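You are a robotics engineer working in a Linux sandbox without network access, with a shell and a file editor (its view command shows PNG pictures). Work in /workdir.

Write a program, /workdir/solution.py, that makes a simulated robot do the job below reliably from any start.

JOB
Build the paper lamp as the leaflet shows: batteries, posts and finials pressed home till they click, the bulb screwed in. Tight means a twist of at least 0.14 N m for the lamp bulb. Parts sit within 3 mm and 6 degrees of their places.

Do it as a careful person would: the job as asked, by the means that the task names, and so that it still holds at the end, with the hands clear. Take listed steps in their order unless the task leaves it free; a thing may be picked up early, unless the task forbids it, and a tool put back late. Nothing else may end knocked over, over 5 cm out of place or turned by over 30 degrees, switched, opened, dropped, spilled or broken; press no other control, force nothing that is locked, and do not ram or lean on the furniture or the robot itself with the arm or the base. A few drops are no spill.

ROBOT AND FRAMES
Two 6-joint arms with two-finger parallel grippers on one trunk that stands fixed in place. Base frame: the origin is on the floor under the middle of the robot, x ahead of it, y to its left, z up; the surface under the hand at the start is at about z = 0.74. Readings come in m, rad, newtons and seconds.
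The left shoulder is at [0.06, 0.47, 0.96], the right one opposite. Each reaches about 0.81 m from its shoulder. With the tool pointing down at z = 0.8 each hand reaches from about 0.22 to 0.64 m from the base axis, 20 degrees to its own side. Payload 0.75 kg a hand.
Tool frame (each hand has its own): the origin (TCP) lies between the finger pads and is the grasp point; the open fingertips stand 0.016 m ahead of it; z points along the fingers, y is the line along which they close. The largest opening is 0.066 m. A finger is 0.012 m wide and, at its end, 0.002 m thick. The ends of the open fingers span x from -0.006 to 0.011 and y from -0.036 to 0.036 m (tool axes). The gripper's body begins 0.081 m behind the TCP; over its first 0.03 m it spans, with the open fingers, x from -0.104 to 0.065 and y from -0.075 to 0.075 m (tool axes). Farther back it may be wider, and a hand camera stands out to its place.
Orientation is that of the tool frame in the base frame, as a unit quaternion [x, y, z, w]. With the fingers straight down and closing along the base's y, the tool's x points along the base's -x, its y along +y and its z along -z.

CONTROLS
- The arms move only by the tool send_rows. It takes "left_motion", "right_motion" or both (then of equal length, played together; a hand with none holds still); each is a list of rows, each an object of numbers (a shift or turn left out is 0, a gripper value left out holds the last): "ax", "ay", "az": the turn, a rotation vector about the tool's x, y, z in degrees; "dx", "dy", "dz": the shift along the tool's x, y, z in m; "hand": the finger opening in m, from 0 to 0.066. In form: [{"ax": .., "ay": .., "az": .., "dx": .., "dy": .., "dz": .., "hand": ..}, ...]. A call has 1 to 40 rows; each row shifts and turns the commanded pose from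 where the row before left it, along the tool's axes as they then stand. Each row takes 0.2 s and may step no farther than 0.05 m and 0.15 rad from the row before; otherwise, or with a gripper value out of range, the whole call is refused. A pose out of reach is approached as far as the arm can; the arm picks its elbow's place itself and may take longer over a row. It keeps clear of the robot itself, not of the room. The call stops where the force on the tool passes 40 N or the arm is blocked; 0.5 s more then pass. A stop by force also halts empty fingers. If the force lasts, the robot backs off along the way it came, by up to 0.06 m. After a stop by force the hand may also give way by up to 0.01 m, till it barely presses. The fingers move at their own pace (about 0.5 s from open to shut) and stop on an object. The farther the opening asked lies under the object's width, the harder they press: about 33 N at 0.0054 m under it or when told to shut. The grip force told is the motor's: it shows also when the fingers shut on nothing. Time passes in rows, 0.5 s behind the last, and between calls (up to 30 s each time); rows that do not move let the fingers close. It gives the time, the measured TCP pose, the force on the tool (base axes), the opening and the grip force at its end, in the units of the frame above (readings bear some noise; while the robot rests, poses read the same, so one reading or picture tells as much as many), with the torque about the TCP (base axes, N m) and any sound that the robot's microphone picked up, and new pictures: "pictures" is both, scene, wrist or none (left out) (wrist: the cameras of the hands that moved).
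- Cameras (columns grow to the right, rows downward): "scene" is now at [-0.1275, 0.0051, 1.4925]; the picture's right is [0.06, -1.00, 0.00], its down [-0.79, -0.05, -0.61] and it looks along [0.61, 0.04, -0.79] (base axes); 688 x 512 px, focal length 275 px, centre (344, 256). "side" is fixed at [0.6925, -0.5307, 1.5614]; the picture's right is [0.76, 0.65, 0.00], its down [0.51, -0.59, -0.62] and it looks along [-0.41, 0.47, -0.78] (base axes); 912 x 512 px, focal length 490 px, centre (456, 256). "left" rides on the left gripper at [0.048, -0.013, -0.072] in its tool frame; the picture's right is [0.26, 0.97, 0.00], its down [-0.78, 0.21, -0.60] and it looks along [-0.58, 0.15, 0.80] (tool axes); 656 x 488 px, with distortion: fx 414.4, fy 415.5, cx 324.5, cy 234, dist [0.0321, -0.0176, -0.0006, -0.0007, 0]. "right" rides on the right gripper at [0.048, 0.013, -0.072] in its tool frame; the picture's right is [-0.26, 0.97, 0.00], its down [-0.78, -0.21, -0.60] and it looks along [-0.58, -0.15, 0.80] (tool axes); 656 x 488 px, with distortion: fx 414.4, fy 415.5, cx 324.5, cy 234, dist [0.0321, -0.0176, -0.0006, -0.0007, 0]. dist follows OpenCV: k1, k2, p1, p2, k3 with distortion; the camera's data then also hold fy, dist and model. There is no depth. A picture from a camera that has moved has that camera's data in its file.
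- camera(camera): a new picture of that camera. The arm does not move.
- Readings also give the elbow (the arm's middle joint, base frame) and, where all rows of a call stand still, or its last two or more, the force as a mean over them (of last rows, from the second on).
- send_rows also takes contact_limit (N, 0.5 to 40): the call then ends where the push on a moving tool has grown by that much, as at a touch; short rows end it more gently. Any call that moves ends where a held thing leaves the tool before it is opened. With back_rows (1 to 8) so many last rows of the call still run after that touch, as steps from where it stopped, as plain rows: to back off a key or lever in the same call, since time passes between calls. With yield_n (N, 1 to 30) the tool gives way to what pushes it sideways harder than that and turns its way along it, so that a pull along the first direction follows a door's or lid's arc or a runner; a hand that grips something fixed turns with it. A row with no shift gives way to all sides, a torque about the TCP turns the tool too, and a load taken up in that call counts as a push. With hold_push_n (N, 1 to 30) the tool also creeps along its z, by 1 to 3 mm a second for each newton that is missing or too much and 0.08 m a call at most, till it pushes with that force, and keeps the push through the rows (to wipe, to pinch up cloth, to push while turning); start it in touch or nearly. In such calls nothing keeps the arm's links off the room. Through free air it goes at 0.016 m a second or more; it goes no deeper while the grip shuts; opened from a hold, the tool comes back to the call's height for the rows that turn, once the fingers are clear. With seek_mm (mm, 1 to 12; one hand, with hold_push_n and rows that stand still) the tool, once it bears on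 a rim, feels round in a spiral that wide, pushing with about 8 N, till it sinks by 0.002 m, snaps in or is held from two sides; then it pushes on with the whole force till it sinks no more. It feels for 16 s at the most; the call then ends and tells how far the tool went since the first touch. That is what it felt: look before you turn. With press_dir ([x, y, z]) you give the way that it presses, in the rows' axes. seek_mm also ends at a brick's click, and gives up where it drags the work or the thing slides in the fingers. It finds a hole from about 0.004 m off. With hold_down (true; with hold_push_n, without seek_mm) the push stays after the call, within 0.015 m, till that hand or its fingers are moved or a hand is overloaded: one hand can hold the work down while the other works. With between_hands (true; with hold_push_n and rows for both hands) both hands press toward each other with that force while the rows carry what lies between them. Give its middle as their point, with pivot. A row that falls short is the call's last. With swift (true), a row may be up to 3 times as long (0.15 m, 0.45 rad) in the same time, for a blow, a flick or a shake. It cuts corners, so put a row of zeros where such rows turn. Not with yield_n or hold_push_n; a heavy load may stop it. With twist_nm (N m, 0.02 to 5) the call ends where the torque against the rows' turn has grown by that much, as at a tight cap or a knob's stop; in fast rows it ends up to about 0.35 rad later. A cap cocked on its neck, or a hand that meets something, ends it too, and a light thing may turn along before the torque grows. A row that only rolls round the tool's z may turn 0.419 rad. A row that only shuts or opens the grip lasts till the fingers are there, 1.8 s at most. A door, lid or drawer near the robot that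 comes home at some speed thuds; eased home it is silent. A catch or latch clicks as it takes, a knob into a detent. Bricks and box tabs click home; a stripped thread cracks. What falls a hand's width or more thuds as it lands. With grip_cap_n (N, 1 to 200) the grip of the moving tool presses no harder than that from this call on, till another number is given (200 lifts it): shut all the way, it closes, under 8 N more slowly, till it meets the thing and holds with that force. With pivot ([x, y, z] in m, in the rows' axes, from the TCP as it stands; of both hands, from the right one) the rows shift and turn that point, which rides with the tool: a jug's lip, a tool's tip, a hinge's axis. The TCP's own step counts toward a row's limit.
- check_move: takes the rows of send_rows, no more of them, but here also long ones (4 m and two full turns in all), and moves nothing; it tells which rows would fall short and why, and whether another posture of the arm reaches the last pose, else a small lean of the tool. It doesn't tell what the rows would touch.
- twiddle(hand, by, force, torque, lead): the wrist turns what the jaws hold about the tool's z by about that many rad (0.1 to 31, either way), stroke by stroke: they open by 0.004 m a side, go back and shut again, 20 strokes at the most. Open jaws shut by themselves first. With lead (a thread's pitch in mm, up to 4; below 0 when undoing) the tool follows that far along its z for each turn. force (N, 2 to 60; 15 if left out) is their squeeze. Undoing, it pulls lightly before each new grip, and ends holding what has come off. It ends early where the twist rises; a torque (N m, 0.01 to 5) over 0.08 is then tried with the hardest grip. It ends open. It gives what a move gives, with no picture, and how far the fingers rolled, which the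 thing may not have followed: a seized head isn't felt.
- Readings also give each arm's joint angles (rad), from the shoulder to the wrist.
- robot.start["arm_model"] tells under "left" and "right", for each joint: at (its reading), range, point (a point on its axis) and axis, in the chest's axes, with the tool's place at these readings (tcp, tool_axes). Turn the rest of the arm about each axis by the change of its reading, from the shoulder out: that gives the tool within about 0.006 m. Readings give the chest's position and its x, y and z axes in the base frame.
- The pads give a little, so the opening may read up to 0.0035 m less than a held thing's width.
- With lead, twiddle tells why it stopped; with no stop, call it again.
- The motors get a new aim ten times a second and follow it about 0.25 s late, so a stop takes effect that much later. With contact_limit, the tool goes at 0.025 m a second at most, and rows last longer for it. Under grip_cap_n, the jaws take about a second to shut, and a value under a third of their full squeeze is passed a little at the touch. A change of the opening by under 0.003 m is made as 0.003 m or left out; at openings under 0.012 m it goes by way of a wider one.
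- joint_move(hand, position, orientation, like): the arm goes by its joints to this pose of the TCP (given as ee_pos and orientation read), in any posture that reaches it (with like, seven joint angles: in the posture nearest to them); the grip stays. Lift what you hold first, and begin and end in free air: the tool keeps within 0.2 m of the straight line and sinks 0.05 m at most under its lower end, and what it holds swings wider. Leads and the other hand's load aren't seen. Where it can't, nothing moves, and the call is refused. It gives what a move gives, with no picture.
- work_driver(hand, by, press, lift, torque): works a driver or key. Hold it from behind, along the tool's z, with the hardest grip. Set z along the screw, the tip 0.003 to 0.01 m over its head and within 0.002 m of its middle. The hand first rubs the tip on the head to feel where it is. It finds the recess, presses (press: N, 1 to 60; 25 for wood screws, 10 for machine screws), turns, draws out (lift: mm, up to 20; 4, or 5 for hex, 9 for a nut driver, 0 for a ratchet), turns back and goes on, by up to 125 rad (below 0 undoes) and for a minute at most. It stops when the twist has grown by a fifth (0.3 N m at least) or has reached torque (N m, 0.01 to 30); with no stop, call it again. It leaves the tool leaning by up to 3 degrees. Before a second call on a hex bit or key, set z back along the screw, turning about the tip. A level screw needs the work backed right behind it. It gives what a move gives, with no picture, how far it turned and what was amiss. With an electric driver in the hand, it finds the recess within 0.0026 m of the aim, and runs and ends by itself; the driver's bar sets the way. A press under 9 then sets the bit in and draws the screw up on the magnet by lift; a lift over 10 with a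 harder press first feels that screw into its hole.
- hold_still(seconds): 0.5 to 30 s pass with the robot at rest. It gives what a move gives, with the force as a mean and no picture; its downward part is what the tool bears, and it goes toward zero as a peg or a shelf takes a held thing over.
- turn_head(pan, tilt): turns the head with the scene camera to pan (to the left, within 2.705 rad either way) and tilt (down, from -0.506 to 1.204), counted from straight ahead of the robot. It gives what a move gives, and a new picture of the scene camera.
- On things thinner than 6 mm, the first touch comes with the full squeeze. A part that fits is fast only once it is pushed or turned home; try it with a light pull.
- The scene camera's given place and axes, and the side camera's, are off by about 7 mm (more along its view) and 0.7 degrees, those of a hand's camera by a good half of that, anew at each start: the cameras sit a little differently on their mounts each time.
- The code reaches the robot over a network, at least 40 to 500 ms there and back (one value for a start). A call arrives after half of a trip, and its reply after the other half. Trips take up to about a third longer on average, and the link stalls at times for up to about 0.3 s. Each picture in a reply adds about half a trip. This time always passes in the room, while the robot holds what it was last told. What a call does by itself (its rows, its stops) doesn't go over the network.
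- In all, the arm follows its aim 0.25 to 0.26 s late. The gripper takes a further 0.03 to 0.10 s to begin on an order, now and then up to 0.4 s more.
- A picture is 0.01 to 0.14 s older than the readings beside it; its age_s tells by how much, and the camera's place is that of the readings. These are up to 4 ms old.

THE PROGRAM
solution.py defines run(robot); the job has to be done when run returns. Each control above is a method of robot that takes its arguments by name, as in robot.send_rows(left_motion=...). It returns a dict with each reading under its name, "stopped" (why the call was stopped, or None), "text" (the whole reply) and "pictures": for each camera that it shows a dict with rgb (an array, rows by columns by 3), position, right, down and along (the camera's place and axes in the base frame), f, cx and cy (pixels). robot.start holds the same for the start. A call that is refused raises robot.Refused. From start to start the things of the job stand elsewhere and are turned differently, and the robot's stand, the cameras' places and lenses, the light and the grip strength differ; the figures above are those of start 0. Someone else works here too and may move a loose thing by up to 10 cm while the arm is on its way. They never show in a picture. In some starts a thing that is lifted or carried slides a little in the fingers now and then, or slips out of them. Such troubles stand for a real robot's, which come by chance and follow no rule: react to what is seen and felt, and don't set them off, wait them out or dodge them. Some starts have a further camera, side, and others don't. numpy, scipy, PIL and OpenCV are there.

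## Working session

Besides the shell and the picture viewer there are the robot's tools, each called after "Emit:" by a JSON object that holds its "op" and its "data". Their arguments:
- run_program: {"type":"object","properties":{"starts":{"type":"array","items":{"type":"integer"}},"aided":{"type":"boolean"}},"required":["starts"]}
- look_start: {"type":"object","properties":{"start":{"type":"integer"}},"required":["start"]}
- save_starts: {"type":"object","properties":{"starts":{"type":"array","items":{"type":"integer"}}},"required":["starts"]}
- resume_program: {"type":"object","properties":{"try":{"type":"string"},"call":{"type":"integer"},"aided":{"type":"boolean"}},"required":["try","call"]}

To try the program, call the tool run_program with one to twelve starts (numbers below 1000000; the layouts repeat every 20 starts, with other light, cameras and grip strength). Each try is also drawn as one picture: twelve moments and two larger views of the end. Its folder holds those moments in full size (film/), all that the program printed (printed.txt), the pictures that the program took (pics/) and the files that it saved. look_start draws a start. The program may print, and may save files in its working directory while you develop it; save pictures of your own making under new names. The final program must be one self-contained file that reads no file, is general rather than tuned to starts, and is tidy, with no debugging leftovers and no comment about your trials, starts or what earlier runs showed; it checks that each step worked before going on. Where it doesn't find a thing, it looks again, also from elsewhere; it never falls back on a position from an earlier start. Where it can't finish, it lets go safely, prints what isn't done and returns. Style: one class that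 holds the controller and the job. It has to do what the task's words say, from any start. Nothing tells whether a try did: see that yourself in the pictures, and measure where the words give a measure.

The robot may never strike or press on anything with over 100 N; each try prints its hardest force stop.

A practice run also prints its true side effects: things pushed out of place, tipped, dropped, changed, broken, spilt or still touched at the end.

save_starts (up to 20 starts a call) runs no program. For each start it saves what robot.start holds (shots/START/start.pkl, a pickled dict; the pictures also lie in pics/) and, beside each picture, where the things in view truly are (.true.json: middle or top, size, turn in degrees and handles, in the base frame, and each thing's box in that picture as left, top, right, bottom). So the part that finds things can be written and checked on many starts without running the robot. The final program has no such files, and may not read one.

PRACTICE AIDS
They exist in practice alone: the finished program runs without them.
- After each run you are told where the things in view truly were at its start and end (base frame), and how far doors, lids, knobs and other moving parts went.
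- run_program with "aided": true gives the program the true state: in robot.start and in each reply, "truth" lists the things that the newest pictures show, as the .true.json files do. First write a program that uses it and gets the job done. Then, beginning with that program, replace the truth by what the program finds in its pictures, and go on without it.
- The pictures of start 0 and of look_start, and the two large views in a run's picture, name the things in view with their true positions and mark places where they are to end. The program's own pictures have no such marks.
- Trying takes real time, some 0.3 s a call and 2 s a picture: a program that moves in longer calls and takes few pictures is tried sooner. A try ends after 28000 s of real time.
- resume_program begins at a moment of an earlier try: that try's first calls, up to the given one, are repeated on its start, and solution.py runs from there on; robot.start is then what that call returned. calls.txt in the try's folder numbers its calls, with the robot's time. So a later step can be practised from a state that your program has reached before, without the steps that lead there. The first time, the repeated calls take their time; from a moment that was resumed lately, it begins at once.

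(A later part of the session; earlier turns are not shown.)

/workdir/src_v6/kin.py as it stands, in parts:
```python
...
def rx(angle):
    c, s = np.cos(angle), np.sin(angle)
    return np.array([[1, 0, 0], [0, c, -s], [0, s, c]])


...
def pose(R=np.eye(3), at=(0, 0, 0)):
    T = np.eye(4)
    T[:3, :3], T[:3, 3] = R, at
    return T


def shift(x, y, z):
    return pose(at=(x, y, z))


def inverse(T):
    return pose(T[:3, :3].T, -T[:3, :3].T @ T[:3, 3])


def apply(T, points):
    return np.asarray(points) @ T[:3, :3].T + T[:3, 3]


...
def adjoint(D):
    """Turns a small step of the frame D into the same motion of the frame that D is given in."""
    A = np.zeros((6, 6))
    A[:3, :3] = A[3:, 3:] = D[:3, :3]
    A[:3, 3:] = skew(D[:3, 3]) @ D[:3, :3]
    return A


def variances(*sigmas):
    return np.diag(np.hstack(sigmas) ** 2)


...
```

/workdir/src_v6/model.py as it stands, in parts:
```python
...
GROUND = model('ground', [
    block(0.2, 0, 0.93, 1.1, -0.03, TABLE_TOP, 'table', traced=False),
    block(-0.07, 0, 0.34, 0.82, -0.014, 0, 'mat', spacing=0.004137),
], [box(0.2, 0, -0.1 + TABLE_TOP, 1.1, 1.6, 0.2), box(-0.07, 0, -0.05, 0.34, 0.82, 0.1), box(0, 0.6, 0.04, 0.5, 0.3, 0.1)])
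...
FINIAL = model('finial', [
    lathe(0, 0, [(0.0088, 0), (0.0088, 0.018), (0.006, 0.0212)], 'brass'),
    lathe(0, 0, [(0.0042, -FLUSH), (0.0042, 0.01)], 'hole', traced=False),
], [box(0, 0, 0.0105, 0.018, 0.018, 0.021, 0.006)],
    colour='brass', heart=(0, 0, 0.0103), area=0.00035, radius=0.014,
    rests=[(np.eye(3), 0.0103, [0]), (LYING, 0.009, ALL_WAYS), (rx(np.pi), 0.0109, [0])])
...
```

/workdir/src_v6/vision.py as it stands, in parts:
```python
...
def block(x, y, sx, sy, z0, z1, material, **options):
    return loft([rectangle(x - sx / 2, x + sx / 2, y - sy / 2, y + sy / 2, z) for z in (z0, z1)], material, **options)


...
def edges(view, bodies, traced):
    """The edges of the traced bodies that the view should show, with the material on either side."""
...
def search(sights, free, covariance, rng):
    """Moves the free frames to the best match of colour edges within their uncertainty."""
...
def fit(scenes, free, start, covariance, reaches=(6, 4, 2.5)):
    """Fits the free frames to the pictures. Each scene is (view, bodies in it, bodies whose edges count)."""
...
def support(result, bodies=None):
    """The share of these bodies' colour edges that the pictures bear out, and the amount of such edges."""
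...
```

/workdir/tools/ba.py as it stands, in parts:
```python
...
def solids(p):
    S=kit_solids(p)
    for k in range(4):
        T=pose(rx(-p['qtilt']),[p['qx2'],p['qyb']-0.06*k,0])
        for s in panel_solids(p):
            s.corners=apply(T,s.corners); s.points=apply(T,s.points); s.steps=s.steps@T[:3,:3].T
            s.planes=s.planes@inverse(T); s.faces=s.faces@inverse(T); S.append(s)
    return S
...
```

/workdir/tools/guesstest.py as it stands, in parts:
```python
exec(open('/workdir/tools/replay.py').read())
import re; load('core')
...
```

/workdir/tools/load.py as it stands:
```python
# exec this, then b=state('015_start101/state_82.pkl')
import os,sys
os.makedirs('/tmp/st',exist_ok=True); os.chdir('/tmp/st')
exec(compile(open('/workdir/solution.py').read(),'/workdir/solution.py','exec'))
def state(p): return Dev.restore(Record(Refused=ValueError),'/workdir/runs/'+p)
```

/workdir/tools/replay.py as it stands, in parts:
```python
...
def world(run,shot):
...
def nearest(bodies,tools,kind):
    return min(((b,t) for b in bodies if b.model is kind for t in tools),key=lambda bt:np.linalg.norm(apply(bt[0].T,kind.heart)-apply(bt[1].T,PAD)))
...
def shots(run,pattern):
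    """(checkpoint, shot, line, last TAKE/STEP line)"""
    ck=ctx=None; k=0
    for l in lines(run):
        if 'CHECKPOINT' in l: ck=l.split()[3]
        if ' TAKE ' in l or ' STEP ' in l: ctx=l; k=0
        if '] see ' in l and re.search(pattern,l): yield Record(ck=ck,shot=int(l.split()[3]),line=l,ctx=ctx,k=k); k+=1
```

```bash
cd /workdir && cat > /tmp/t5.py <<'EOF'
exec(open('/workdir/tools/replay.py').read())
rng=np.random.default_rng(0); flip=shift(0,0,0.0212)@pose(rx(np.pi)); ims=[]
GROUND.solids[0]=block(0.2,0,0.93,1.1,-0.03,-0.012,'table',traced=False)
for run in sorted(r.split('/')[-1] for r in glob.glob('/workdir/runs/02[02]_*')):
  for s in shots(run,' finial '):
    if s.ctx and 'TAKE finial' in s.ctx and s.k<2 and float(s.ctx.split('[')[2].split()[1])<-0.412:
      views,bodies,tools=world(run,s.shot); part,tool=nearest(bodies,tools,FINIAL); T0=part.T; v=views[0]; scenes=[(v,v.bodies,[part])]; out=[]
      for T in (T0,T0@flip):
        best=None
        for k in range(4):
            part.T=T; A=adjoint(inverse(T)@pose(at=apply(T,FINIAL.heart))); doubt=A@variances(0.003,0.003,0.005,0.02,0.02,0.1)@A.T
            search([edges(*s) for s in scenes],[part],doubt,rng); r=fit(scenes,[part],[T.copy()],doubt); sh,am=support(r,[part])
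            if best is None or sh>best[0]: best=sh,am,apply(part.T,FINIAL.heart),part.T[:3,2]
        out.append('%.2f/%d'%best[:2]+f' {best[2]} {best[3].round(2)}')
      print(run,s.shot,' | '.join(out),flush=True)
EOF
python3 /tmp/t5.py; grep -n TABLE_TOP src/{model,ways,core,job}.py
```

```text
020_start147 201 0.94/53 [-0.1207 -0.4272  0.0014] [ 0.03 -1.    0.  ] | 0.61/54 [-0.1207 -0.425   0.0022] [-0.03  1.   -0.  ]
020_start147 202 0.83/53 [-0.1209 -0.4272  0.0014] [ 0.02 -1.   -0.  ] | 0.56/58 [-0.1209 -0.4248  0.0018] [-0.02  1.    0.  ]
020_start174 533 0.16/47 [-0.1121 -0.4487  0.0044] [0.51 0.86 0.  ] | 0.17/45 [-0.1115 -0.4484  0.0057] [-0.5  -0.87 -0.  ]
020_start174 534 0.68/50 [-0.1117 -0.4516  0.0054] [-0.03  0.02  1.  ] | 0.88/53 [-0.1114 -0.452   0.0032] [ 0.02 -0.02 -1.  ]
020_start174 535 0.56/51 [-0.1118 -0.4513  0.0029] [-0.04  0.03  1.  ] | 0.83/49 [-0.1117 -0.4515  0.0029] [ 0.03 -0.03 -1.  ]
022_start203 243 0.69/50 [-0.1553 -0.4293  0.0003] [0.11 0.99 0.01] | 0.93/50 [-0.1555 -0.4317 -0.0001] [-0.11 -0.99 -0.01]
022_start203 244 0.62/60 [-0.1553 -0.4292  0.0003] [ 0.1   0.99 -0.  ] | 0.95/54 [-0.1555 -0.4316  0.    ] [-0.1  -0.99  0.  ]
022_start209 217 0.62/44 [ 0.011  -0.4286  0.0002] [-0.07  1.    0.01] | 0.89/48 [ 0.011  -0.4295  0.0005] [ 0.07 -1.   -0.01]
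022_start209 218 0.99/53 [ 0.0098 -0.4284 -0.0002] [ 0.06 -1.   -0.01] | 0.59/56 [ 0.01   -0.4291  0.003 ] [-0.03  1.    0.01]
022_start209 219 0.98/48 [ 0.0096 -0.4287  0.0011] [ 0.06 -1.   -0.02] | 0.73/47 [ 0.0097 -0.429   0.0014] [-0.06  1.    0.02]
022_start214 242 0.46/46 [-0.1118 -0.4516  0.004 ] [-0.7   0.72 -0.01] | 0.27/47 [-0.1117 -0.4515  0.0033] [ 0.7  -0.71  0.01]
022_start214 252 0.89/51 [-0.1131 -0.4527  0.0032] [ 0. -0. -1.] | 0.58/49 [-0.113  -0.4533  0.0036] [0. 0. 1.]
022_start214 253 0.44/49 [-0.1124 -0.4573  0.0042] [0.01 0.   1.  ] | 0.72/48 [-0.1126 -0.4555  0.0036] [-0.01 -0.01 -1.  ]
022_start214 254 0.46/49 [-0.1128 -0.4555  0.0044] [0.01 0.   1.  ] | 0.71/44 [-0.1129 -0.4543  0.003 ] [-0.01 -0.   -1.  ]
src/model.py:23:TABLE_TOP, BASE_TOP, SOCKET_TOP, PITCH = -0.004, 0.03, 0.045, 0.06
src/model.py:30:    block(0.2, 0, 0.93, 1.1, -0.03, TABLE_TOP, 'table', traced=False),
src/model.py:32:], [box(0.2, 0, -0.1 + TABLE_TOP, 1.1, 1.6, 0.2), box(-0.07, 0, -0.05, 0.34, 0.82, 0.1), box(0, 0.6, 0.04, 0.5, 0.3, 0.1)])
src/core.py:292:        return spot, TABLE_TOP
```

```bash
cd /workdir && sed -i 's/TABLE_TOP, BASE_TOP, SOCKET_TOP, PITCH = -0.004,/TABLE_TOP, BASE_TOP, SOCKET_TOP, PITCH = -0.008,/' src/model.py; cat > tools/sl.sh <<'EOF'
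#!/bin/bash
echo "== $1"; awk -F'[][ ]' -v a=$2 -v b=$3 '$2>=a && $2<=b' /workdir/runs/$1/dev.txt | grep -vE "CHECKPOINT${4:+|$4}" | cut -c1-190
EOF
chmod +x tools/sl.sh; tools/sl.sh 022_start208 62 100; tools/sl.sh 022_start216 122 145;  tools/sl.sh 022_start212 850 880
```

```text
== 022_start208
[66 118] see 17 r [-0.1, -0.0, 0.4, -0.4, -0.0, -0.2] 0.83/730 base 0.92/434 [-0.4, 1.4, 0.0, -0.0, -0.0, -2.6]
[66 118] base [0.     0.0014 0.0001] [-0.     -0.     -0.2786]
[66 118] ease 0.3633
[66 118] TAKE battery [ 0.0007 -0.1126  0.007 ] right z [0.9996 0.     0.0292] at [-0.0005  0.      0.041 ] lay_down -0.5234
[68 136] see 18 r [0.4, -0.6, 0.2, 1.2, -1.6, 1.7] 0.66/315 battery 0.99/72 [-0.2, 0.7, 0.5, -1.6, 11.1, 0.0]
[70 138] see 19 r [0.0, -0.4, -0.1, 0.2, 0.5, 0.1] 0.72/291 battery 0.99/76 [-0.5, -0.3, -0.2, 1.3, 6.1, -1.0]
[71 140] at part right [-0.3673  0.3459 -0.6035]
[72 141] closed 0.0126
[73 143] lift 0.015 [ 0.2687  0.5348 15.6882] [-2.7, -3.5, -7.6]
[74 144] REPLY send_rows stopped in row 1 (right hand): the held thing left the tool; the commanded pose is now the measured one
[74 144] lift 0.03 [ 0.8575  0.9181 18.0004] [-5.2, -4.2, -0.3]
[74 144] SETBACK the battery slipped out of the jaws
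[80 155] see 20 r [-0.0, -0.1, 0.1, -0.1, -0.8, -0.7] 0.89/862 battery 0.91/65 [0.9, 1.9, 0.5, -14.3, 8.4, -0.6]
[80 155] TAKE battery [-0.1849  0.0177  0.007 ] right z [ 0.9854  0.     -0.17  ] at [-0.0005  0.      0.0251] lay_down -0.342
[82 167] see 21 r [0.2, -0.2, 0.5, -2.1, -1.2, -0.0] 0.61/451 battery 0.00/91 [-0.0, 0.0, 0.0, -0.1, -0.3, -0.0]
[82 167] SETBACK the battery is not where it was
[85 173] see 22 l [0.1, 0.9, -0.6, -3.5, 0.8, -2.1] 0.55/566 battery 0.00/59 [0.0, 0.0, 0.0, 0.0, 0.0, 0.0]
[88 184] see 23 l [0.5, 0.8, 0.1, -0.7, -0.1, 0.4] 0.81/693 battery 0.05/60 [-0.2, 0.2, 0.0, -3.5, -3.4, -0.0]
[90 191] see 24 r [0.4, -0.5, 0.1, 1.8, 0.2, -0.6] 0.67/549 battery 0.00/60 [0.0, 0.0, 0.0, 0.0, 0.0, 0.0]
[94 211] see 25 r [0.4, -0.2, 0.0, 0.7, -1.6, -0.8] 0.70/625 battery 0.05/56 [-0.1, 0.2, -0.0, -0.2, -0.2, -0.0]
[96 215] see 26 r [-0.0, -0.2, -0.3, -0.2, -0.7, -0.6] 0.86/723
[96 215] guesses battery [-0.2213  0.0875  0.0067] True [ 0.1 -1.   0. ] 382 0.96 [-0.1  1.  -0. ] 175 0.00 [-0. -0.  1.] 15 0.00
[96 215] TAKE battery [-0.2213  0.0875  0.0067] right z [ 0.7174  0.     -0.6967] at [-0.0004  0.      0.0403] put_in 3.086
[98 228] see 27 r [0.4, 0.0, 0.4, -0.3, -0.7, 0.7] 0.67/465 battery 0.83/73 [-0.5, -0.1, 1.0, 1.6, 2.3, -1.3]
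[100 231] see 28 r [0.1, -0.1, -0.0, -0.2, -0.5, 0.2] 0.62/348 battery 0.80/69 [-0.2, -0.1, 1.0, 1.6, -0.8, 0.5]
== 022_start216
[126 258] see 34 l [0.5, 0.3, 0.1, -0.0, 0.3, -0.2] 0.71/230 battery 0.91/87 [-0.1, 0.1, 0.1, 4.7, 5.7, 0.0]
[128 260] see 35 l [0.3, 0.1, 0.0, 0.1, -0.1, -0.2] 0.73/198 battery 0.85/90 [0.2, -0.1, 0.2, -0.3, 0.9, 1.7]
[131 264] at part left [-0.9025 -0.9619  1.9745]
[132 265] closed 0.0127
[133 267] lift 0.015 [ 0.0287  2.0487 11.6333] [4.5, -6.3, -7.5]
[134 268] REPLY send_rows stopped in row 1 (left hand): the held thing left the tool; the commanded pose is now the measured one
[134 268] lift 0.03 [-0.0672  1.653  12.9367] [-4.0, 4.9, -0.1]
[134 268] SETBACK the battery slipped out of the jaws
[140 279] see 36 l [-0.1, 0.2, 0.1, -0.3, -1.6, 0.1] 0.77/856 battery 0.93/52 [0.4, -1.0, 0.5, 2.4, 1.0, -0.1]
[140 279] TAKE battery [-0.1517  0.0966  0.0066] left z [ 0.9407 -0.2521  0.2272] at [-0.0005  0.0001  0.0089] lay_down -1.402
[142 296] see 37 l [0.3, 0.1, 0.1, 0.1, 0.3, 0.0] 0.81/460 battery 0.95/70 [-0.3, -1.0, 0.1, -12.6, 8.4, -0.8]
[144 298] see 38 l [0.0, 0.0, 0.0, 0.1, 0.2, 0.2] 0.73/384 battery 0.88/78 [0.4, -0.2, 0.0, -4.3, -11.5, -2.9]
== 022_start212
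[854 1354] see 214 l [-0.1, -0.0, -0.0, -0.2, 0.1, 0.2] r [-0.2, -0.1, -0.1, -0.0, 0.3, -0.1] 0.82/480 finial 0.90/89 [0.4, -0.6, -0.0, -0.3, -1.8, 0.2]
[854 1354] misfit finial [-0.4  0.1  0.1] [ 5. 12.  2.]
[854 1354] DONE finial
[854 1354] TAKE finial [-0.0921 -0.3947  0.0003] right z [ 0.      0.7174 -0.6967] at [0.     0.0007 0.0108] put_in 3.761
[858 1372] see 215 r [-0.4, -0.1, 0.0, 0.2, -0.5, -0.4] 0.79/60 finial 0.78/58 [0.7, -0.2, 1.0, -12.0, -7.4, 2.3]
[858 1372] guesses finial [-0.0913 -0.3944  0.0006] True [-0.  0.  1.] 698 0.79 [ 0.2 -1.   0. ] 436 0.34 [-0.  0. -1.] 417 0.80
[860 1374] see 216 r [-0.1, -0.0, 0.1, 0.0, -0.0, -0.1] 0.65/63 finial 0.65/63 [0.1, 0.0, 0.9, 12.2, -1.9, -4.4]
[861 1375] at part right [-0.8084  0.0109  0.1358]
[862 1376] closed 0.0167
[863 1377] lift 0.015 [-0.0735  0.4735 14.877 ] [11.0, -2.7, -11.8]
[864 1379] REPLY send_rows stopped in row 4 (right hand): the held thing left the tool; the commanded pose is now the measured one
[864 1379] lift 0.03 [-0.2995  0.6903 30.0305] [0.0, 0.2, -0.6]
[864 1379] SETBACK the finial slipped out of the jaws
[870 1386] see 217 r [0.1, -0.2, 0.0, 0.3, -1.0, 1.0] 0.88/357 finial 0.50/36 [1.2, 0.8, 1.1, -3.7, 5.7, 0.0]
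[872 1389] see 218 r [-0.1, -0.1, -0.0, 0.9, -1.3, 0.5] 0.84/299 finial 0.13/33 [0.1, 0.0, 0.1, -0.3, 0.6, 0.0]
[874 1393] see 219 r [0.0, 0.2, -0.3, 0.2, -0.4, 0.7] 0.77/227 finial 0.04/34 [0.0, 0.0, 0.1, 0.2, 3.5, -0.1]
[876 1397] see 220 r [0.1, -0.2, -0.1, 0.3, -0.9, 1.2] 0.88/468 finial 0.21/33 [1.0, 0.4, 0.4, -2.0, 5.2, 0.1]
[878 1400] see 221 r [0.1, -0.1, -0.2, 0.5, -0.2, 1.7] 0.89/267
[878 1400] guesses finial [-0.0875 -0.3916  0.    ] True [ 0. -0.  1.] 634 0.94 [ 0. -0. -1.] 354 0.94 [ 0.9 -0.4 -0. ] 292 0.00
[878 1400] TAKE finial [-0.0875 -0.3916  0.    ] right z [-0.2397  0.4152 -0.8776] at [-0.0002  0.0004  0.0106] put_in 4.034
[880 1408] see 222 r [-0.4, -0.1, -0.1, -0.5, -1.2, -0.5] 0.83/222 finial 0.90/59 [0.6, -0.7, 0.4, 1.6, -8.6, 1.3]
[880 1408] guesses finial [-0.0869 -0.3923  0.0003] True [-0. -0.  1.] 811 0.90 [ 0.3 -0.9 -0. ] 637 0.56 [-0.  0. -1.] 539 0.84
```

```bash
cd /workdir && grep -H "left the tool" -A3 runs/0{12,13,14,15,16,17,18,19,20,22}*/dev.txt 2>/dev/null | grep -E "SETBACK|lift" | cut -c6-140; tools/sl.sh 022_start210 517 545 rival; tools/sl.sh 022_start216 488 512 rival; tools/sl.sh 022_start209 590 640 rival
```

```text
019_start137/dev.txt-[103 170] SETBACK the battery slipped out of the jaws
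019_start137/dev.txt-[132 222] SETBACK the battery slipped out of the jaws
020_start158/dev.txt-[390 686] SETBACK the post slipped out of the jaws
022_start203/dev.txt-[865 1558] SETBACK the right arm was stopped
022_start208/dev.txt-[74 144] lift 0.03 [ 0.8575  0.9181 18.0004] [-5.2, -4.2, -0.3]
022_start208/dev.txt-[74 144] SETBACK the battery slipped out of the jaws
022_start208/dev.txt-[828 1501] SETBACK the right arm was stopped
022_start209/dev.txt-[121 205] SETBACK the right arm was stopped
022_start212/dev.txt-[864 1379] lift 0.03 [-0.2995  0.6903 30.0305] [0.0, 0.2, -0.6]
022_start212/dev.txt-[864 1379] SETBACK the finial slipped out of the jaws
022_start216/dev.txt-[134 268] lift 0.03 [-0.0672  1.653  12.9367] [-4.0, 4.9, -0.1]
022_start216/dev.txt-[134 268] SETBACK the battery slipped out of the jaws
== 022_start210
[521 904] see 117 l [-0.5, 0.6, 0.1, -1.3, -1.5, -1.3] 0.63/642 panel 0.49/143 [-0.1, -0.1, -0.0, -45.2, -0.0, -11.0]
[523 906] see 118 l [-0.0, 0.1, -0.2, -0.5, 0.0, -0.5] 0.56/559 panel 0.26/121 [-0.2, 0.1, 0.0, 1.6, -0.0, -0.5]
[523 906] SETBACK the panel is not where it was
[526 911] see 119 r [0.2, -0.4, 0.1, -0.1, 0.5, -1.1] 0.80/1001 panel 0.67/89 [-0.0, 0.3, 0.0, -22.7, -3.0, 2.3]
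[526 911] TAKE panel [-0.16   -0.1502  0.    ] left z [ 0.7833  0.     -0.6216] at [0.    0.    0.127] put_in 2.544
[531 945] see 120 l [-0.5, -0.1, 0.1, -0.0, -1.4, 0.7] 0.70/943 panel 0.57/118 [-0.0, 0.1, -0.4, -0.3, 4.5, 3.7]
[533 947] see 121 l [0.1, 0.2, -0.0, -0.5, -0.1, 0.1] 0.67/735 panel 0.42/104 [0.3, 0.0, -0.0, 0.0, 0.9, 1.1]
[534 949] at part left [ 0.6167  0.0474 -0.052 ]
[535 950] closed 0.0037
[536 951] lift 0.0175 [ 0.4402 -0.1154 17.1408] [5.5, -16.4, -6.4]
[537 953] lift 0.035 [ 0.25    0.9677 32.9966] [-0.2, 1.1, -8.9]
[538 953] see 122 l [-0.0, -0.1, 0.0, -0.1, 0.1, -0.1] 0.72/653 panel 0.48/63 [-0.5, 1.8, 0.9, 11.4, 2.2, 18.3]
[538 953] STEP put_in left 0.732 0
[544 967] see 123 l [0.1, 0.1, 0.1, 0.0, -0.2, -0.0] r [0.8, -0.1, 0.0, -1.5, 0.9, 0.7] 0.87/1271 panel 0.65/328 [1.7, 0.2, 1.4, -1.9, -2.7, 0.5]
[544 967] base share 0.9825 70.61
[544 967] misfit panel [  0.8   2.4 173.1] [-4.  7.  3.]
== 022_start216
[492 952] see 118 l [-0.1, -0.1, -0.0, 0.2, 0.4, -0.3] 0.75/1002 panel 0.46/124 [-0.1, -0.3, -0.0, 42.1, 0.2, 13.0]
[494 954] see 119 l [0.1, -0.0, 0.1, 0.2, 0.8, -0.4] 0.72/966 panel 0.09/114 [-0.1, 0.1, -0.0, 0.4, -0.0, -0.1]
[494 954] SETBACK the panel is not where it was
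[497 966] see 120 r [0.5, -0.7, -0.1, 2.7, 1.6, -0.4] 0.78/1264 panel 0.47/157 [0.0, 0.0, -0.0, -7.6, -4.8, 22.7]
[499 970] see 121 r [0.5, -0.3, -0.1, 1.5, 1.1, 0.5] 0.66/940 panel 0.55/156 [-0.0, 0.1, -0.1, -18.2, -3.8, -4.7]
[501 975] see 122 r [0.4, -0.1, 0.2, -1.7, 1.8, 0.5] 0.84/1299 panel 0.79/132 [-0.2, 0.2, -0.0, -22.1, -3.7, 0.1]
[501 975] TAKE panel [-0.1602 -0.1503 -0.    ] left z [ 0.7833  0.     -0.6216] at [0.    0.    0.127] put_in 2.653
[504 992] see 123 l [0.1, 0.2, -0.0, -0.6, 0.1, -1.2] 0.79/662 panel 0.58/156 [0.0, -0.6, -0.2, -7.9, -0.9, -6.8]
[506 995] see 124 l [0.1, -0.0, 0.0, -0.3, -0.0, -0.5] 0.80/541 panel 0.57/135 [0.4, -0.1, -0.1, -0.4, 0.4, 0.3]
[509 999] at part left [-0.3834 -0.8404 -1.62  ]
[510 1000] closed 0.0037
[511 1002] lift 0.0175 [-0.2815  0.0733 17.3559] [-0.4, 5.1, -9.6]
[512 1004] lift 0.035 [-0.5584 -0.1892 36.5088] [-2.0, 6.1, -8.3]
== 022_start209
[592 989] see 141 l [-0.1, 0.0, 0.1, 0.1, 0.1, -0.0] r [-0.3, -0.0, -0.1, -0.2, -0.1, -0.4] 0.81/1070 panel 0.75/244 [0.0, -0.3, -0.7, -2.6, -0.4, -0.9]
[592 989] misfit panel [ 0.7 -0.6 81.5] [-10.   4.  -1.]
[595 992] see 142 l [0.0, -0.0, 0.1, -0.0, 0.1, 0.2] r [0.0, 0.1, 0.1, 0.1, 0.7, 0.1] 0.78/921 panel 0.78/188 [0.0, -0.1, -1.2, -0.8, -0.2, -0.5]
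[595 992] misfit panel [ 0.3 -0.6 48.1] [-7.  3. -0.]
[598 996] see 143 l [-0.1, -0.0, 0.0, 0.0, -0.3, 0.1] r [0.0, 0.1, 0.1, -0.2, -0.2, 0.2] 0.84/812 panel 0.76/110 [-0.2, -0.1, 0.9, -0.4, 1.1, -0.1]
[598 996] misfit panel [ 0.4 -0.2 15.8] [-3.  1.  1.]
[601 998] see 144 l [-0.1, -0.0, -0.0, 0.0, -0.2, 0.0] r [-0.2, 0.1, -0.0, -0.2, -0.1, -0.0] 0.83/836 panel 0.75/107 [-0.1, -0.0, 0.3, -0.1, -0.3, -0.0]
[601 998] misfit panel [ 0.5 -0.5 10.1] [-3.  2.  2.]
[606 1003] see 145 l [-0.1, -0.1, 0.0, -0.2, -0.0, -0.1] r [-0.0, 0.3, -0.2, 0.7, -0.1, 0.4] 0.83/1273 panel 0.73/152 [0.8, 2.2, -4.7, -37.0, -14.7, 5.0]
[606 1003] misfit panel [-1.2  1.9  4. ] [-40.  -6.   7.]
[606 1003] AGAIN panel 1
[610 1021] see 146 l [-0.7, -0.0, -0.0, -0.7, -0.0, 0.6] 0.78/727 panel 0.68/43 [0.1, -0.2, 0.0, 28.3, 0.1, 0.3]
[612 1023] see 147 l [-0.2, 0.0, 0.1, -0.2, 0.3, 0.1] 0.73/671 panel 0.03/39 [0.1, -0.6, -0.0, -4.1, 0.1, 0.4]
[612 1023] SETBACK the panel is not where it was
[614 1028] see 148 r [-0.1, 0.3, -0.7, 0.3, 0.4, -0.9] 0.79/815 panel 0.91/108 [-0.4, 0.2, -3.4, 1.6, -5.0, 3.2]
[614 1028] misfit panel [-0.4  0.2 -0.4] [ 2. -5.  3.]
[614 1028] DONE panel
[614 1028] TAKE panel [-0.1603 -0.3306 -0.0002] right z [-0.5646  0.     -0.8253] at [0.    0.    0.127] put_in 3.643
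[617 1041] see 149 r [0.3, 0.3, -0.3, -1.0, 0.7, -0.1] 0.74/371 panel 0.68/139 [-0.6, -0.4, 0.0, -7.9, -0.2, 2.3]
[619 1043] see 150 r [0.1, 0.4, 0.0, 0.1, 0.6, 0.0] 0.71/331 panel 0.65/127 [-0.1, -0.4, -0.0, -2.0, -0.1, -0.5]
[620 1044] at part right [-0.2174 -0.2508 -0.7199]
[621 1045] closed 0.0034
[622 1047] lift 0.0175 [ 0.3562  0.6542 17.5545] [-1.9, -0.7, -9.2]
[623 1048] lift 0.035 [-0.076   0.3264 35.8255] [-1.0, -1.3, -8.3]
[624 1048] see 151 r [-0.1, 0.1, -0.1, -0.3, 0.1, 0.1] 0.68/303 panel 0.60/87 [6.0, 1.9, -1.5, 12.3, -39.6, 3.9]
[624 1048] STEP put_in right 1.597 0
[631 1068] see 152 l [-0.2, 0.5, 0.1, 1.2, 1.3, -1.0] r [-0.3, 0.1, -0.3, 0.1, -0.6, -0.7] 0.78/1706 panel 0.63/341 [-10.1, -0.0, 2.8, -6.4, 81.9, -2.9]
[631 1068] base share 0.6464 45.45
[631 1068] misfit panel [-10.6  -2.7 178.6] [-5. 73. -2.]
[634 1070] see 153 l [-0.2, 0.0, -0.0, 0.1, -0.4, 0.1] r [0.0, 0.2, -0.1, 0.3, -0.2, -0.0] 0.78/1819 panel 0.64/353 [-0.1, -0.1, 0.3, -0.7, 0.2, -0.9]
[634 1070] misfit panel [ -2.4  -1.7 166.1] [-3.  1. -0.]
[637 1073] see 154 l [-0.2, 0.1, 0.1, -0.1, -0.1, -0.1] r [0.1, -0.0, -0.1, 0.3, -0.1, -0.2] 0.78/1797 panel 0.66/345 [0.2, 0.0, 0.4, 0.2, -0.6, -1.1]
[637 1073] misfit panel [ -2.3  -2.9 167.4] [-4.  6. -3.]
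[640 1078] see 155 l [-0.1, -0.0, -0.1, 0.1, -0.0, -0.0] r [-0.3, -0.0, 0.4, 0.4, -0.0, -0.0] 0.78/1935 panel 0.69/398 [-0.2, -0.4, -1.4, -2.5, -0.2, 0.7]
[640 1078] misfit panel [ -1.8  -2.2 145.5] [-7. -3.  5.]
```

```bash
cd /workdir && tools/sl.sh 022_start203 850 900 rival; tools/sl.sh 022_start208 818 905 rival; tools/sl.sh 022_start209 110 150 rival
```

```text
== 022_start203
[853 1532] see 215 l [-0.1, 0.1, -0.1, 0.2, -0.3, -0.2] r [0.1, -0.1, 0.2, 0.1, -0.2, -0.0] 0.82/849 finial 0.83/95 [-0.8, -0.4, 3.0, 3.2, -2.7, 0.3]
[853 1532] misfit finial [-0.3 -0.1 -0.1] [-0. -4.  5.]
[853 1532] DONE finial
[853 1532] TAKE finial [ 0.0301 -0.3483  0.0011] right z [ 0.6784 -0.3917 -0.6216] at [ 0.0007 -0.0004  0.0109] put_in 3.636
[857 1548] see 216 r [0.6, 0.1, 0.2, -0.1, 1.4, -0.3] 0.93/150 finial 0.97/50 [-0.2, -0.2, -0.5, 4.9, 6.2, 5.4]
[857 1548] guesses finial [ 0.0303 -0.3488  0.0006] True [0. 0. 1.] 808 0.98 [ 0. -0. -1.] 530 0.62 [-0.9  0.5  0. ] 516 0.36
[859 1550] see 217 r [0.2, 0.0, 0.1, -0.1, 0.4, 0.0] 0.92/142 finial 0.95/51 [-0.2, 0.0, -0.1, 0.9, 8.2, 4.0]
[860 1551] at part right [ 0.1448 -0.358   0.593 ]
[861 1552] closed 0.0171
[862 1554] lift 0.015 [ 0.8861  0.7563 16.5786] [11.0, 7.1, -10.1]
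[863 1556] lift 0.03 [ 1.0131  0.4261 30.5013] [10.9, 6.6, -9.4]
[864 1556] see 218 r [0.1, 0.2, 0.0, -0.3, 0.3, 0.2] 0.51/137 finial 0.00/60 [-0.0, 0.0, 0.0, 0.0, 0.0, 0.0]
[864 1556] STEP put_in right 1.568 0
[865 1558] REPLY send_rows stopped in row 1 (right hand): the held thing left the tool; the commanded pose is now the measured one
[865 1558] SETBACK the right arm was stopped
[871 1567] see 219 r [0.6, 0.2, -0.0, -1.0, 0.9, 1.1] 0.67/291 finial 0.10/28 [0.0, -0.1, 0.0, 0.3, 0.1, -0.0]
[873 1572] see 220 r [0.0, 0.3, -0.0, -0.8, -0.8, 0.6] 0.68/289 finial 0.11/33 [-0.1, 0.0, 0.1, 0.3, -2.0, -0.0]
[875 1576] see 221 r [-0.1, 0.1, -0.0, -0.6, -1.4, 0.1] 0.80/531 finial 0.07/24 [-0.0, -0.0, 0.2, 1.8, 0.4, 0.1]
[877 1578] see 222 r [0.4, 0.1, 0.3, -1.9, 0.8, 0.8] 0.76/556 finial 0.10/33 [0.0, -0.0, -0.0, 0.3, 0.1, -0.0]
[879 1582] see 223 r [0.3, -0.1, 0.1, -0.0, 0.5, 1.0] 0.78/284
[879 1582] guesses finial [ 0.0292 -0.3539  0.    ] True [-0. -0.  1.] 578 0.88 [ 0. -0. -1.] 319 0.88 [ 0.3 -1.  -0. ] 308 0.00
[879 1582] TAKE finial [ 0.0292 -0.3539  0.    ] right z [ 0.3917  0.6784 -0.6216] at [0.0004 0.0007 0.0109] put_in 3.909
[881 1590] see 224 r [0.4, -0.3, 0.0, 0.8, 0.4, 0.2] 0.78/196 finial 0.99/46 [0.0, 0.4, 0.5, -12.5, -2.9, 3.9]
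[881 1590] guesses finial [ 0.0294 -0.3532  0.0004] True [-0.  0.  1.] 817 0.98 [ 0.  0. -1.] 550 0.67 [-0.6 -0.8  0. ] 516 0.37
[883 1592] see 225 r [0.2, 0.0, 0.1, -0.2, -0.1, 0.4] 0.79/100 finial 0.93/46 [-0.1, -0.1, -0.0, -3.5, 0.6, 1.8]
[884 1594] at part right [-0.1227  0.4418  0.2045]
[885 1595] closed 0.0168
[886 1597] lift 0.015 [-0.4051 -0.3236 15.3426] [11.7, -0.7, -10.6]
[887 1598] lift 0.03 [-0.6935  0.2019 30.6125] [13.3, -0.3, -10.8]
[888 1598] see 226 r [0.3, -0.0, 0.1, 0.5, 0.4, 0.0] 0.67/192 finial 0.75/53 [0.1, 0.0, -1.2, -8.2, 4.7, 0.1]
[888 1598] STEP put_in right 1.681 0
[895 1618] see 227 l [0.6, 0.3, 0.2, -0.2, 0.8, -0.5] r [0.8, -0.2, 0.3, 0.4, 0.6, -0.8] 0.70/600 finial 0.73/81 [-0.2, -0.5, -2.5, 5.0, -2.0, 0.0]
[895 1618] base share 0 0
[895 1618] misfit finial [-1.9  0.1 25.8] [-4.  3.  5.]
[898 1621] see 228 l [0.0, -0.0, -0.0, 0.2, 0.0, -0.1] r [-0.1, -0.1, 0.0, -0.1, 0.0, -0.0] 0.68/618 finial 0.68/81 [0.0, -0.0, 0.0, 1.1, -0.3, 0.1]
[898 1621] misfit finial [-1.4 -0.  19.7] [2. 7. 4.]
== 022_start208
[820 1489] see 207 r [-0.1, -0.5, 0.3, -0.5, 0.2, -0.5] 0.74/339 finial 0.95/61 [0.2, 0.4, -0.0, 11.6, 1.6, 0.5]
[820 1489] guesses finial [-0.0709 -0.2898  0.0002] True [-0.  0.  1.] 844 0.95 [ 0.3 -1.  -0. ] 722 0.72 [-0.  0. -1.] 498 0.76
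[822 1491] see 208 r [0.1, -0.3, 0.1, 0.1, 0.3, -0.1] 0.70/276 finial 0.86/64 [-0.1, 0.1, -0.0, 7.4, 4.0, 0.8]
[823 1493] at part right [ 0.6876  0.7594 -0.0622]
[824 1494] closed 0.0166
[825 1496] lift 0.015 [ 0.7538  0.2532 15.6294] [1.3, -0.2, -8.9]
[826 1498] lift 0.03 [ 0.5004  0.0623 31.2956] [-3.9, 0.3, -8.9]
[827 1498] see 209 r [-0.1, -0.1, 0.1, -0.3, 0.0, 0.1] 0.68/281 finial 0.79/58 [0.6, -0.6, -0.5, 3.2, -0.5, 0.2]
[827 1498] STEP put_in right 1.675 0
[828 1501] REPLY send_rows stopped in row 7 (right hand): the held thing left the tool; the commanded pose is now the measured one
[828 1501] SETBACK the right arm was stopped
[834 1508] see 210 r [-0.1, -0.4, -0.2, -0.5, -0.8, 1.0] 0.75/505
[836 1510] see 211 r [0.0, -0.2, -0.0, -0.6, 0.2, 0.3] 0.79/515
[836 1510] guesses finial [-0.0122 -0.2631  0.009 ] True [ 0.9  0.5 -0. ] 619 0.80 [-0.9 -0.5  0. ] 579 0.69 [-0.  0.  1.] 471 0.47
[836 1510] TAKE finial [ 0.091  -0.2363  0.001 ] right z [ 0.2754  0.2754 -0.9211] at [0.0003 0.0003 0.0106] put_in 4.045
[838 1516] see 212 r [0.2, -0.1, -0.0, 0.3, 0.2, -0.5] 0.63/165 finial 0.92/62 [0.3, 0.0, -0.3, -1.8, -0.4, -0.0]
[838 1516] guesses finial [ 0.0917 -0.236   0.0001] True [0. 0. 1.] 860 0.88 [-0.8 -0.6 -0. ] 774 0.74 [ 0.  0. -1.] 538 0.79
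[840 1518] see 213 r [-0.0, -0.1, -0.1, 0.1, 0.0, -0.5] 0.62/140 finial 0.78/64 [-0.1, -0.1, 0.4, 2.1, -2.4, -0.7]
[841 1520] at part right [-0.2393 -0.3196  0.56  ]
[842 1521] closed 0.0166
[843 1523] lift 0.015 [-2.1861 -0.3291 11.376 ] [-2.5, -1.2, -9.2]
[844 1525] lift 0.03 [ 0.6982  0.5415 29.8512] [-3.6, -1.9, -10.1]
[845 1525] see 214 r [-0.1, -0.1, -0.1, 0.3, -0.5, 0.3] 0.57/203 finial 0.62/56 [0.7, 0.5, -0.2, 4.6, -6.5, 0.3]
[845 1525] STEP put_in right 1.783 0
[851 1535] see 215 l [0.3, 0.3, -0.0, 0.0, -0.2, -0.7] r [0.0, -0.7, -0.6, -0.6, 0.4, -0.8] 0.69/754 finial 0.66/74 [0.5, 0.4, -0.7, -8.2, 9.2, 0.1]
[851 1535] base share 0 0
[851 1535] misfit finial [-0.   1.6 30.6] [-6. 14.  5.]
[854 1538] see 216 l [0.1, 0.1, -0.1, 0.1, -0.1, 0.0] r [0.0, -0.3, -0.0, -0.2, -0.1, 0.0] 0.73/741 finial 0.65/73 [0.0, -0.0, -0.1, -3.8, 3.5, -0.0]
[854 1538] misfit finial [-1.5  0.2 18.5] [-4.  5.  5.]
[857 1542] see 217 l [0.0, 0.1, -0.1, 0.1, -0.0, -0.1] r [-0.0, 0.1, -0.1, -0.2, -0.1, 0.2] 0.69/723 finial 0.64/73 [-0.0, -0.0, -0.0, -2.7, 3.1, 0.1]
[857 1542] misfit finial [-0.5 -0.2  3. ] [-4.  7.  3.]
[858 1545] REPLY send_rows heard: snap
[858 1545] pressed 12 [15.4, 11.2, 24.0] [0.11, 0.0, 0.08] True
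[861 1546] see 218 l [0.1, 0.0, -0.1, 0.1, -0.1, -0.1] r [0.0, -0.1, -0.0, -0.4, -0.1, 0.5] 0.70/716 finial 0.39/72 [0.2, 0.2, 0.2, -0.3, 0.2, 0.0]
[861 1546] misfit finial [-0.3 -0.5  0.2] [-5.  3.  4.]
[866 1551] see 219 l [0.1, 0.0, -0.0, 0.1, -0.1, 0.1] r [0.2, -0.2, -0.1, -0.2, 0.4, -0.0] 0.73/798 finial 0.27/82 [0.9, 0.9, 2.2, -1.4, 1.8, 0.0]
[866 1551] misfit finial [ 0.2 -0.8 -0.9] [-8.  9.  5.]
[866 1551] DONE finial
[866 1551] TAKE finial [ 0.0844 -0.139   0.0008] right z [ 0.2823  0.489  -0.8253] at [0.0003 0.0005 0.0107] put_in 2.877
[870 1563] see 220 r [-0.2, -0.3, -0.1, 0.5, -0.1, -0.1] 0.56/164 finial 0.79/55 [0.1, -0.1, 0.0, 2.3, -3.2, -2.0]
[870 1563] guesses finial [ 0.0847 -0.1386  0.0004] True [-0. -0.  1.] 910 0.79 [-0.6 -0.8 -0. ] 639 0.38 [ 0.  0. -1.] 525 0.54
[872 1565] see 221 r [-0.0, -0.1, -0.1, 0.1, -0.1, -0.2] 0.58/149 finial 0.70/59 [0.1, 0.2, 0.0, 0.4, -1.5, -1.3]
[873 1567] at part right [0.0709 0.0485 0.4767]
[874 1568] closed 0.0166
[875 1570] lift 0.015 [-1.2269 -0.0761 13.1471] [14.3, 6.7, -9.1]
[876 1572] lift 0.03 [-2.147  -0.0254 29.0176] [18.6, 10.3, -8.8]
[877 1572] see 222 r [-0.0, -0.1, 0.0, 0.4, 0.0, -0.2] 0.50/166 finial 0.64/53 [0.0, -0.5, -0.2, -0.3, 0.8, 0.2]
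[877 1572] STEP put_in right 1.36 0
[882 1583] see 223 l [0.7, 0.3, -0.2, 0.2, -0.3, 0.1] r [0.3, -0.3, -0.1, -0.1, 0.3, -0.1] 0.73/1053 finial 0.81/74 [0.1, 0.0, -0.0, -4.9, 2.6, -0.0]
[882 1583] base share 0.8348 120.6
[882 1583] misfit finial [-2.4  1.4 30.5] [-8.  4.  3.]
[885 1586] see 224 l [0.3, 0.1, -0.0, -0.1, -0.3, 0.4] r [-0.1, -0.2, -0.1, -0.2, 0.1, -0.0] 0.76/1062 finial 0.75/73 [0.1, 0.1, -0.0, -1.3, 0.6, -0.0]
[885 1586] misfit finial [-1.   1.1 19.3] [-0.  4.  5.]
[888 1590] see 225 l [0.0, -0.0, -0.0, 0.2, -0.4, 0.2] r [0.0, -0.1, 0.1, -0.3, 0.2, 0.1] 0.77/1037 finial 0.63/73 [0.0, 0.0, -0.1, -0.8, -0.1, 0.0]
[888 1590] misfit finial [ 0.1 -0.6  5.8] [-1. -3.  4.]
[891 1593] see 226 l [0.0, 0.0, -0.0, 0.1, -0.3, 0.2] r [-0.0, -0.1, 0.0, -0.2, 0.1, -0.1] 0.77/1010 finial 0.51/74 [0.0, 0.0, 0.0, -0.4, 0.1, 0.0]
[891 1593] misfit finial [-0.1  0.1  1.3] [ 8. -2.  4.]
[892 1597] REPLY send_rows heard: snap
[892 1597] pressed 12 [16.7, 22.5, 26.3] [-0.19, 0.24, 0.0] True
[895 1598] see 227 l [0.1, 0.1, -0.1, 0.1, -0.2, 0.2] r [0.1, -0.1, -0.0, -0.1, 0.1, 0.0] 0.75/1006 finial 0.40/74 [-0.0, -0.1, 0.1, -3.3, 1.3, -0.0]
[895 1598] misfit finial [-0.3  0.1  0.2] [ 9. -3.  0.]
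[900 1604] see 228 l [0.1, 0.1, -0.0, -0.1, -0.3, 0.2] r [-0.0, -0.3, -0.1, 0.4, -0.2, -0.2] 0.77/1135 finial 0.58/90 [-0.9, 0.9, 0.7, -2.5, -0.5, 0.1]
[900 1604] misfit finial [-0.3  0.   0.1] [ 4. -4. -1.]
[900 1604] DONE finial
[900 1604] SETBACK no finial is within reach
[900 1604] TAKE finial [-0.0115 -0.264   0.0096] right z [0.9917 0.     0.1288] at [0.001  0.     0.0116] put_in 2.765
[904 1614] see 229 r [0.1, -0.1, -0.1, 0.2, -0.1, -0.2] 0.77/184 finial 0.91/59 [-0.2, 0.6, 0.1, 11.5, 1.0, -1.3]
[904 1614] guesses finial [-0.0115 -0.2633  0.0093] True [ 0.9  0.4 -0. ] 735 0.95 [-0.9 -0.4  0. ] 673 0.66 [-0.  0.  1.] 539 0.48
== 022_start209
[113 196] see 30 r [-0.1, 1.2, -0.0, -1.5, -0.6, -0.7] 0.66/337 battery 0.95/63 [0.2, -0.3, -0.2, -1.5, 5.0, -3.3]
[115 198] see 31 r [-0.0, 0.4, 0.0, -0.3, -0.1, 0.1] 0.68/237 battery 0.94/68 [0.3, -0.1, 0.1, -2.4, -5.8, -1.6]
[116 199] at part right [ 0.3518 -0.6839  0.9749]
[117 200] closed 0.0125
[118 202] lift 0.015 [ 0.481   1.5697 15.1805] [8.0, 7.1, -9.0]
[119 203] lift 0.03 [-0.1821 -0.4305 29.2794] [-1.2, -0.3, -8.5]
[120 203] see 32 r [0.3, 0.2, -0.0, -0.2, 0.2, -0.0] 0.67/212 battery 0.87/63 [-0.8, 0.7, 0.9, 7.4, 7.2, 0.5]
[120 203] STEP put_in right 1.116 0
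[121 205] REPLY send_rows stopped in row 5 (right hand): the held thing left the tool; the commanded pose is now the measured one
[121 205] SETBACK the right arm was stopped
[127 212] see 33 r [-0.6, -0.0, -0.1, -0.6, -0.7, -1.1] 0.77/914 battery 0.00/65 [0.0, 0.0, 0.0, 0.0, 0.0, 0.0]
[129 216] see 34 r [-0.2, 0.9, -0.0, -0.1, -0.4, 0.6] 0.81/786 battery 0.00/65 [0.0, 0.0, 0.0, 0.0, 0.0, 0.0]
[131 220] see 35 r [-0.3, 0.6, -0.1, -0.3, -1.1, -0.4] 0.81/1209 battery 0.00/51 [-0.0, 0.0, -0.0, -0.0, -0.0, -0.0]
[135 229] see 36 l [-1.1, 0.1, 0.1, -1.0, -3.5, 0.7] 0.76/898 battery 0.00/60 [0.0, 0.0, 0.0, 0.0, 0.0, 0.0]
[137 230] see 37 l [-0.3, 0.0, -0.3, 0.4, -0.0, 0.7] 0.79/768
[137 230] guesses battery [-0.1379 -0.0472  0.0071] True [ 0.4 -0.9 -0. ] 446 0.93 [-0.4  0.9  0. ] 204 0.69 [ 0. -0.  1.] 41 0.00
[137 230] TAKE battery [-0.1379 -0.0472  0.0071] right z [ 0.9655 -0.2587  0.0292] at [-0.0005  0.0001  0.041 ] lay_down -0.7297
[140 244] see 38 r [-0.6, 0.4, 0.1, -0.4, -0.3, -0.2] 0.78/318 battery 0.91/85 [0.5, -0.3, -0.1, -10.1, -15.0, 2.5]
[142 246] see 39 r [-0.3, 0.0, -0.1, -0.4, -0.2, 0.2] 0.79/244 battery 0.87/86 [0.1, -0.1, 0.0, -1.4, -5.5, 6.5]
[143 247] at part right [ 0.3524 -0.3324  1.3488]
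[144 248] closed 0.013
[145 250] lift 0.015 [-0.0543 -0.3362 13.1648] [-1.6, -3.4, -8.6]
[146 251] lift 0.03 [-1.1282 -0.9257 27.6047] [0.2, 0.3, -8.5]
[147 251] see 40 r [-0.2, 0.2, 0.2, -0.3, -0.3, -0.0] 0.68/219 battery 0.73/58 [-0.6, 0.1, -0.0, 1.0, 0.5, -0.1]
[147 251] STEP lay_down right -0.9741 
[150 261] see 41 r [-0.4, -0.2, -0.2, 0.4, -0.4, 0.2] 0.77/167 battery 0.80/58 [-0.4, -0.1, 0.2, -2.6, -7.2, -0.1]
```

```bash
cd /workdir && tools/sl.sh 020_start158 372 440 rival
```

```text
== 020_start158
[373 663] see 90 l [0.0, 0.1, 0.1, -0.1, -0.2, -0.2] r [0.1, -0.1, 0.1, -0.1, -0.4, -0.3] 0.77/1273 post 0.63/392 [-0.0, 0.1, -0.1, 0.8, 0.3, -1.0]
[373 663] misfit post [-1.1 -0.9 26.7] [ 5. 11. -6.]
[376 668] see 91 l [0.2, 0.2, 0.1, -0.1, 0.2, -0.6] r [-0.0, -0.0, 0.1, -0.2, -0.3, -0.0] 0.77/1192 post 0.62/369 [0.1, 0.0, 0.1, -1.2, -3.5, 0.1]
[376 668] misfit post [ 0.8 -1.6 13.4] [ 2.  8. -3.]
[377 671] pressed 5 [2.4, -2.6, 5.8] [-0.49, -0.37, -0.28] False
[380 672] see 92 l [0.1, 0.1, -0.0, -0.1, 0.2, -0.2] r [0.0, 0.0, 0.1, -0.2, -0.1, 0.1] 0.78/1000 post 0.57/262 [-7.2, -0.0, -0.3, -0.0, 106.4, -0.9]
[380 672] misfit post [-0.2 -2.4  4.3] [  8. 107.  -3.]
[380 672] misfit post [-0.2 -2.4  4.3] [  8. 107.  -3.]
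[380 672] misfit post [-0.2 -2.4  4.3] [  8. 107.  -3.]
[380 672] misfit post [-0.2 -2.4  4.3] [  8. 107.  -3.]
[381 676] pressed 12 [7.9, -8.0, 16.9] [-0.39, -0.22, -0.19] False
[384 677] see 93 l [0.1, 0.1, 0.1, -0.1, 0.2, -0.2] r [0.0, -0.0, 0.0, -0.1, -0.1, -0.0] 0.78/994 post 0.56/258 [-0.2, 0.1, 0.2, 0.7, -0.3, 0.5]
[384 677] misfit post [ 0.1 -2.7  4.5] [ 20. 114.  -4.]
[385 680] pressed 16.2 [14.1, -14.7, 19.6] [-0.16, -0.31, -0.1] False
[388 682] see 94 l [0.1, 0.1, -0.0, -0.1, 0.6, -0.0] r [0.1, -0.0, 0.0, -0.2, -0.1, 0.1] 0.75/1019 post 0.49/281 [-1.9, 0.0, 0.1, 0.9, -5.2, 0.8]
[388 682] misfit post [-0.2 -2.6  1.2] [ 30. 110.  -6.]
[389 685] REPLY send_rows stopped in row 6 (left hand): the held thing left the tool; the commanded pose is now the measured one
[389 685] pressed 20.4 [-3.7, 5.2, 1.8] [-0.23, -0.15, -0.25] False
[390 686] SETBACK the post slipped out of the jaws
[396 696] see 95 l [-0.0, 0.7, -0.1, -0.6, -0.7, -0.3] 0.74/981
[396 696] guesses post [ 0.1029 -0.2301  0.0099] False [0. 1. 0.] 85 0.14 [-0. -1. -0.] 85 0.18
[396 696] guesses post [ 0.103  -0.0524  0.0059] False [-0. -1.  0.] 83 0.18 [0. 1. 0.] 78 0.15
[398 699] see 96 l [-0.1, 0.4, -0.1, 0.2, -0.7, -0.7] 0.83/828
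[400 708] see 97 l [0.4, 0.4, 0.2, 0.7, -0.3, -0.8] 0.67/1228
[402 712] see 98 l [0.5, 0.2, 0.1, -0.2, 0.9, 0.0] 0.88/462
[406 727] see 99 r [0.5, 0.2, -0.3, -1.4, 1.1, 0.1] 0.86/837
[408 730] see 100 r [0.2, -0.0, -0.3, -0.1, 0.1, -0.6] 0.81/918
[410 733] see 101 r [0.2, -0.3, 0.2, 0.3, 0.1, 0.2] 0.82/769
[412 738] see 102 r [0.6, 0.0, -0.2, -1.0, 1.1, -0.2] 0.87/370
[414 741] see 103 r [0.2, -0.1, -0.2, 1.1, 0.6, -0.1] 0.92/462
[416 745] see 104 l [0.7, 0.1, 0.1, -0.5, -0.7, 0.4] 0.86/976
[418 750] see 105 l [-0.0, 0.2, 0.1, -0.1, -0.4, -1.0] 0.79/804
[420 752] see 106 l [0.2, 0.4, -0.2, -0.1, 0.6, -1.1] 0.76/537
[422 756] see 107 l [-0.1, 0.2, 0.2, -0.2, -0.8, -1.1] 0.79/704
[424 760] see 108 r [0.1, 0.0, -0.0, -0.6, -0.2, 0.4] 0.69/669
[426 764] see 109 r [0.0, 0.1, 0.1, -0.3, 1.0, 0.7] 0.85/831
[428 767] see 110 r [0.4, -0.0, -0.5, -0.3, -0.3, -0.7] 0.79/729
[430 770] see 111 r [0.1, -0.2, 0.0, -0.5, 0.8, 0.1] 0.82/657
[432 774] see 112 r [-0.0, -0.2, -0.1, 0.6, -0.5, -0.9] 0.79/419
[434 776] see 113 r [0.5, -0.1, -0.1, 0.3, 0.9, 0.0] 0.92/320
[436 784] see 114 l [-0.2, 0.3, 0.0, 0.1, -0.8, 0.7] 0.79/703
[438 790] see 115 l [0.3, -0.0, 0.0, 0.3, 0.3, -0.2] 0.81/725
[440 794] see 116 l [0.2, 0.4, -0.0, -0.6, 0.4, 0.2] 0.70/343
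```

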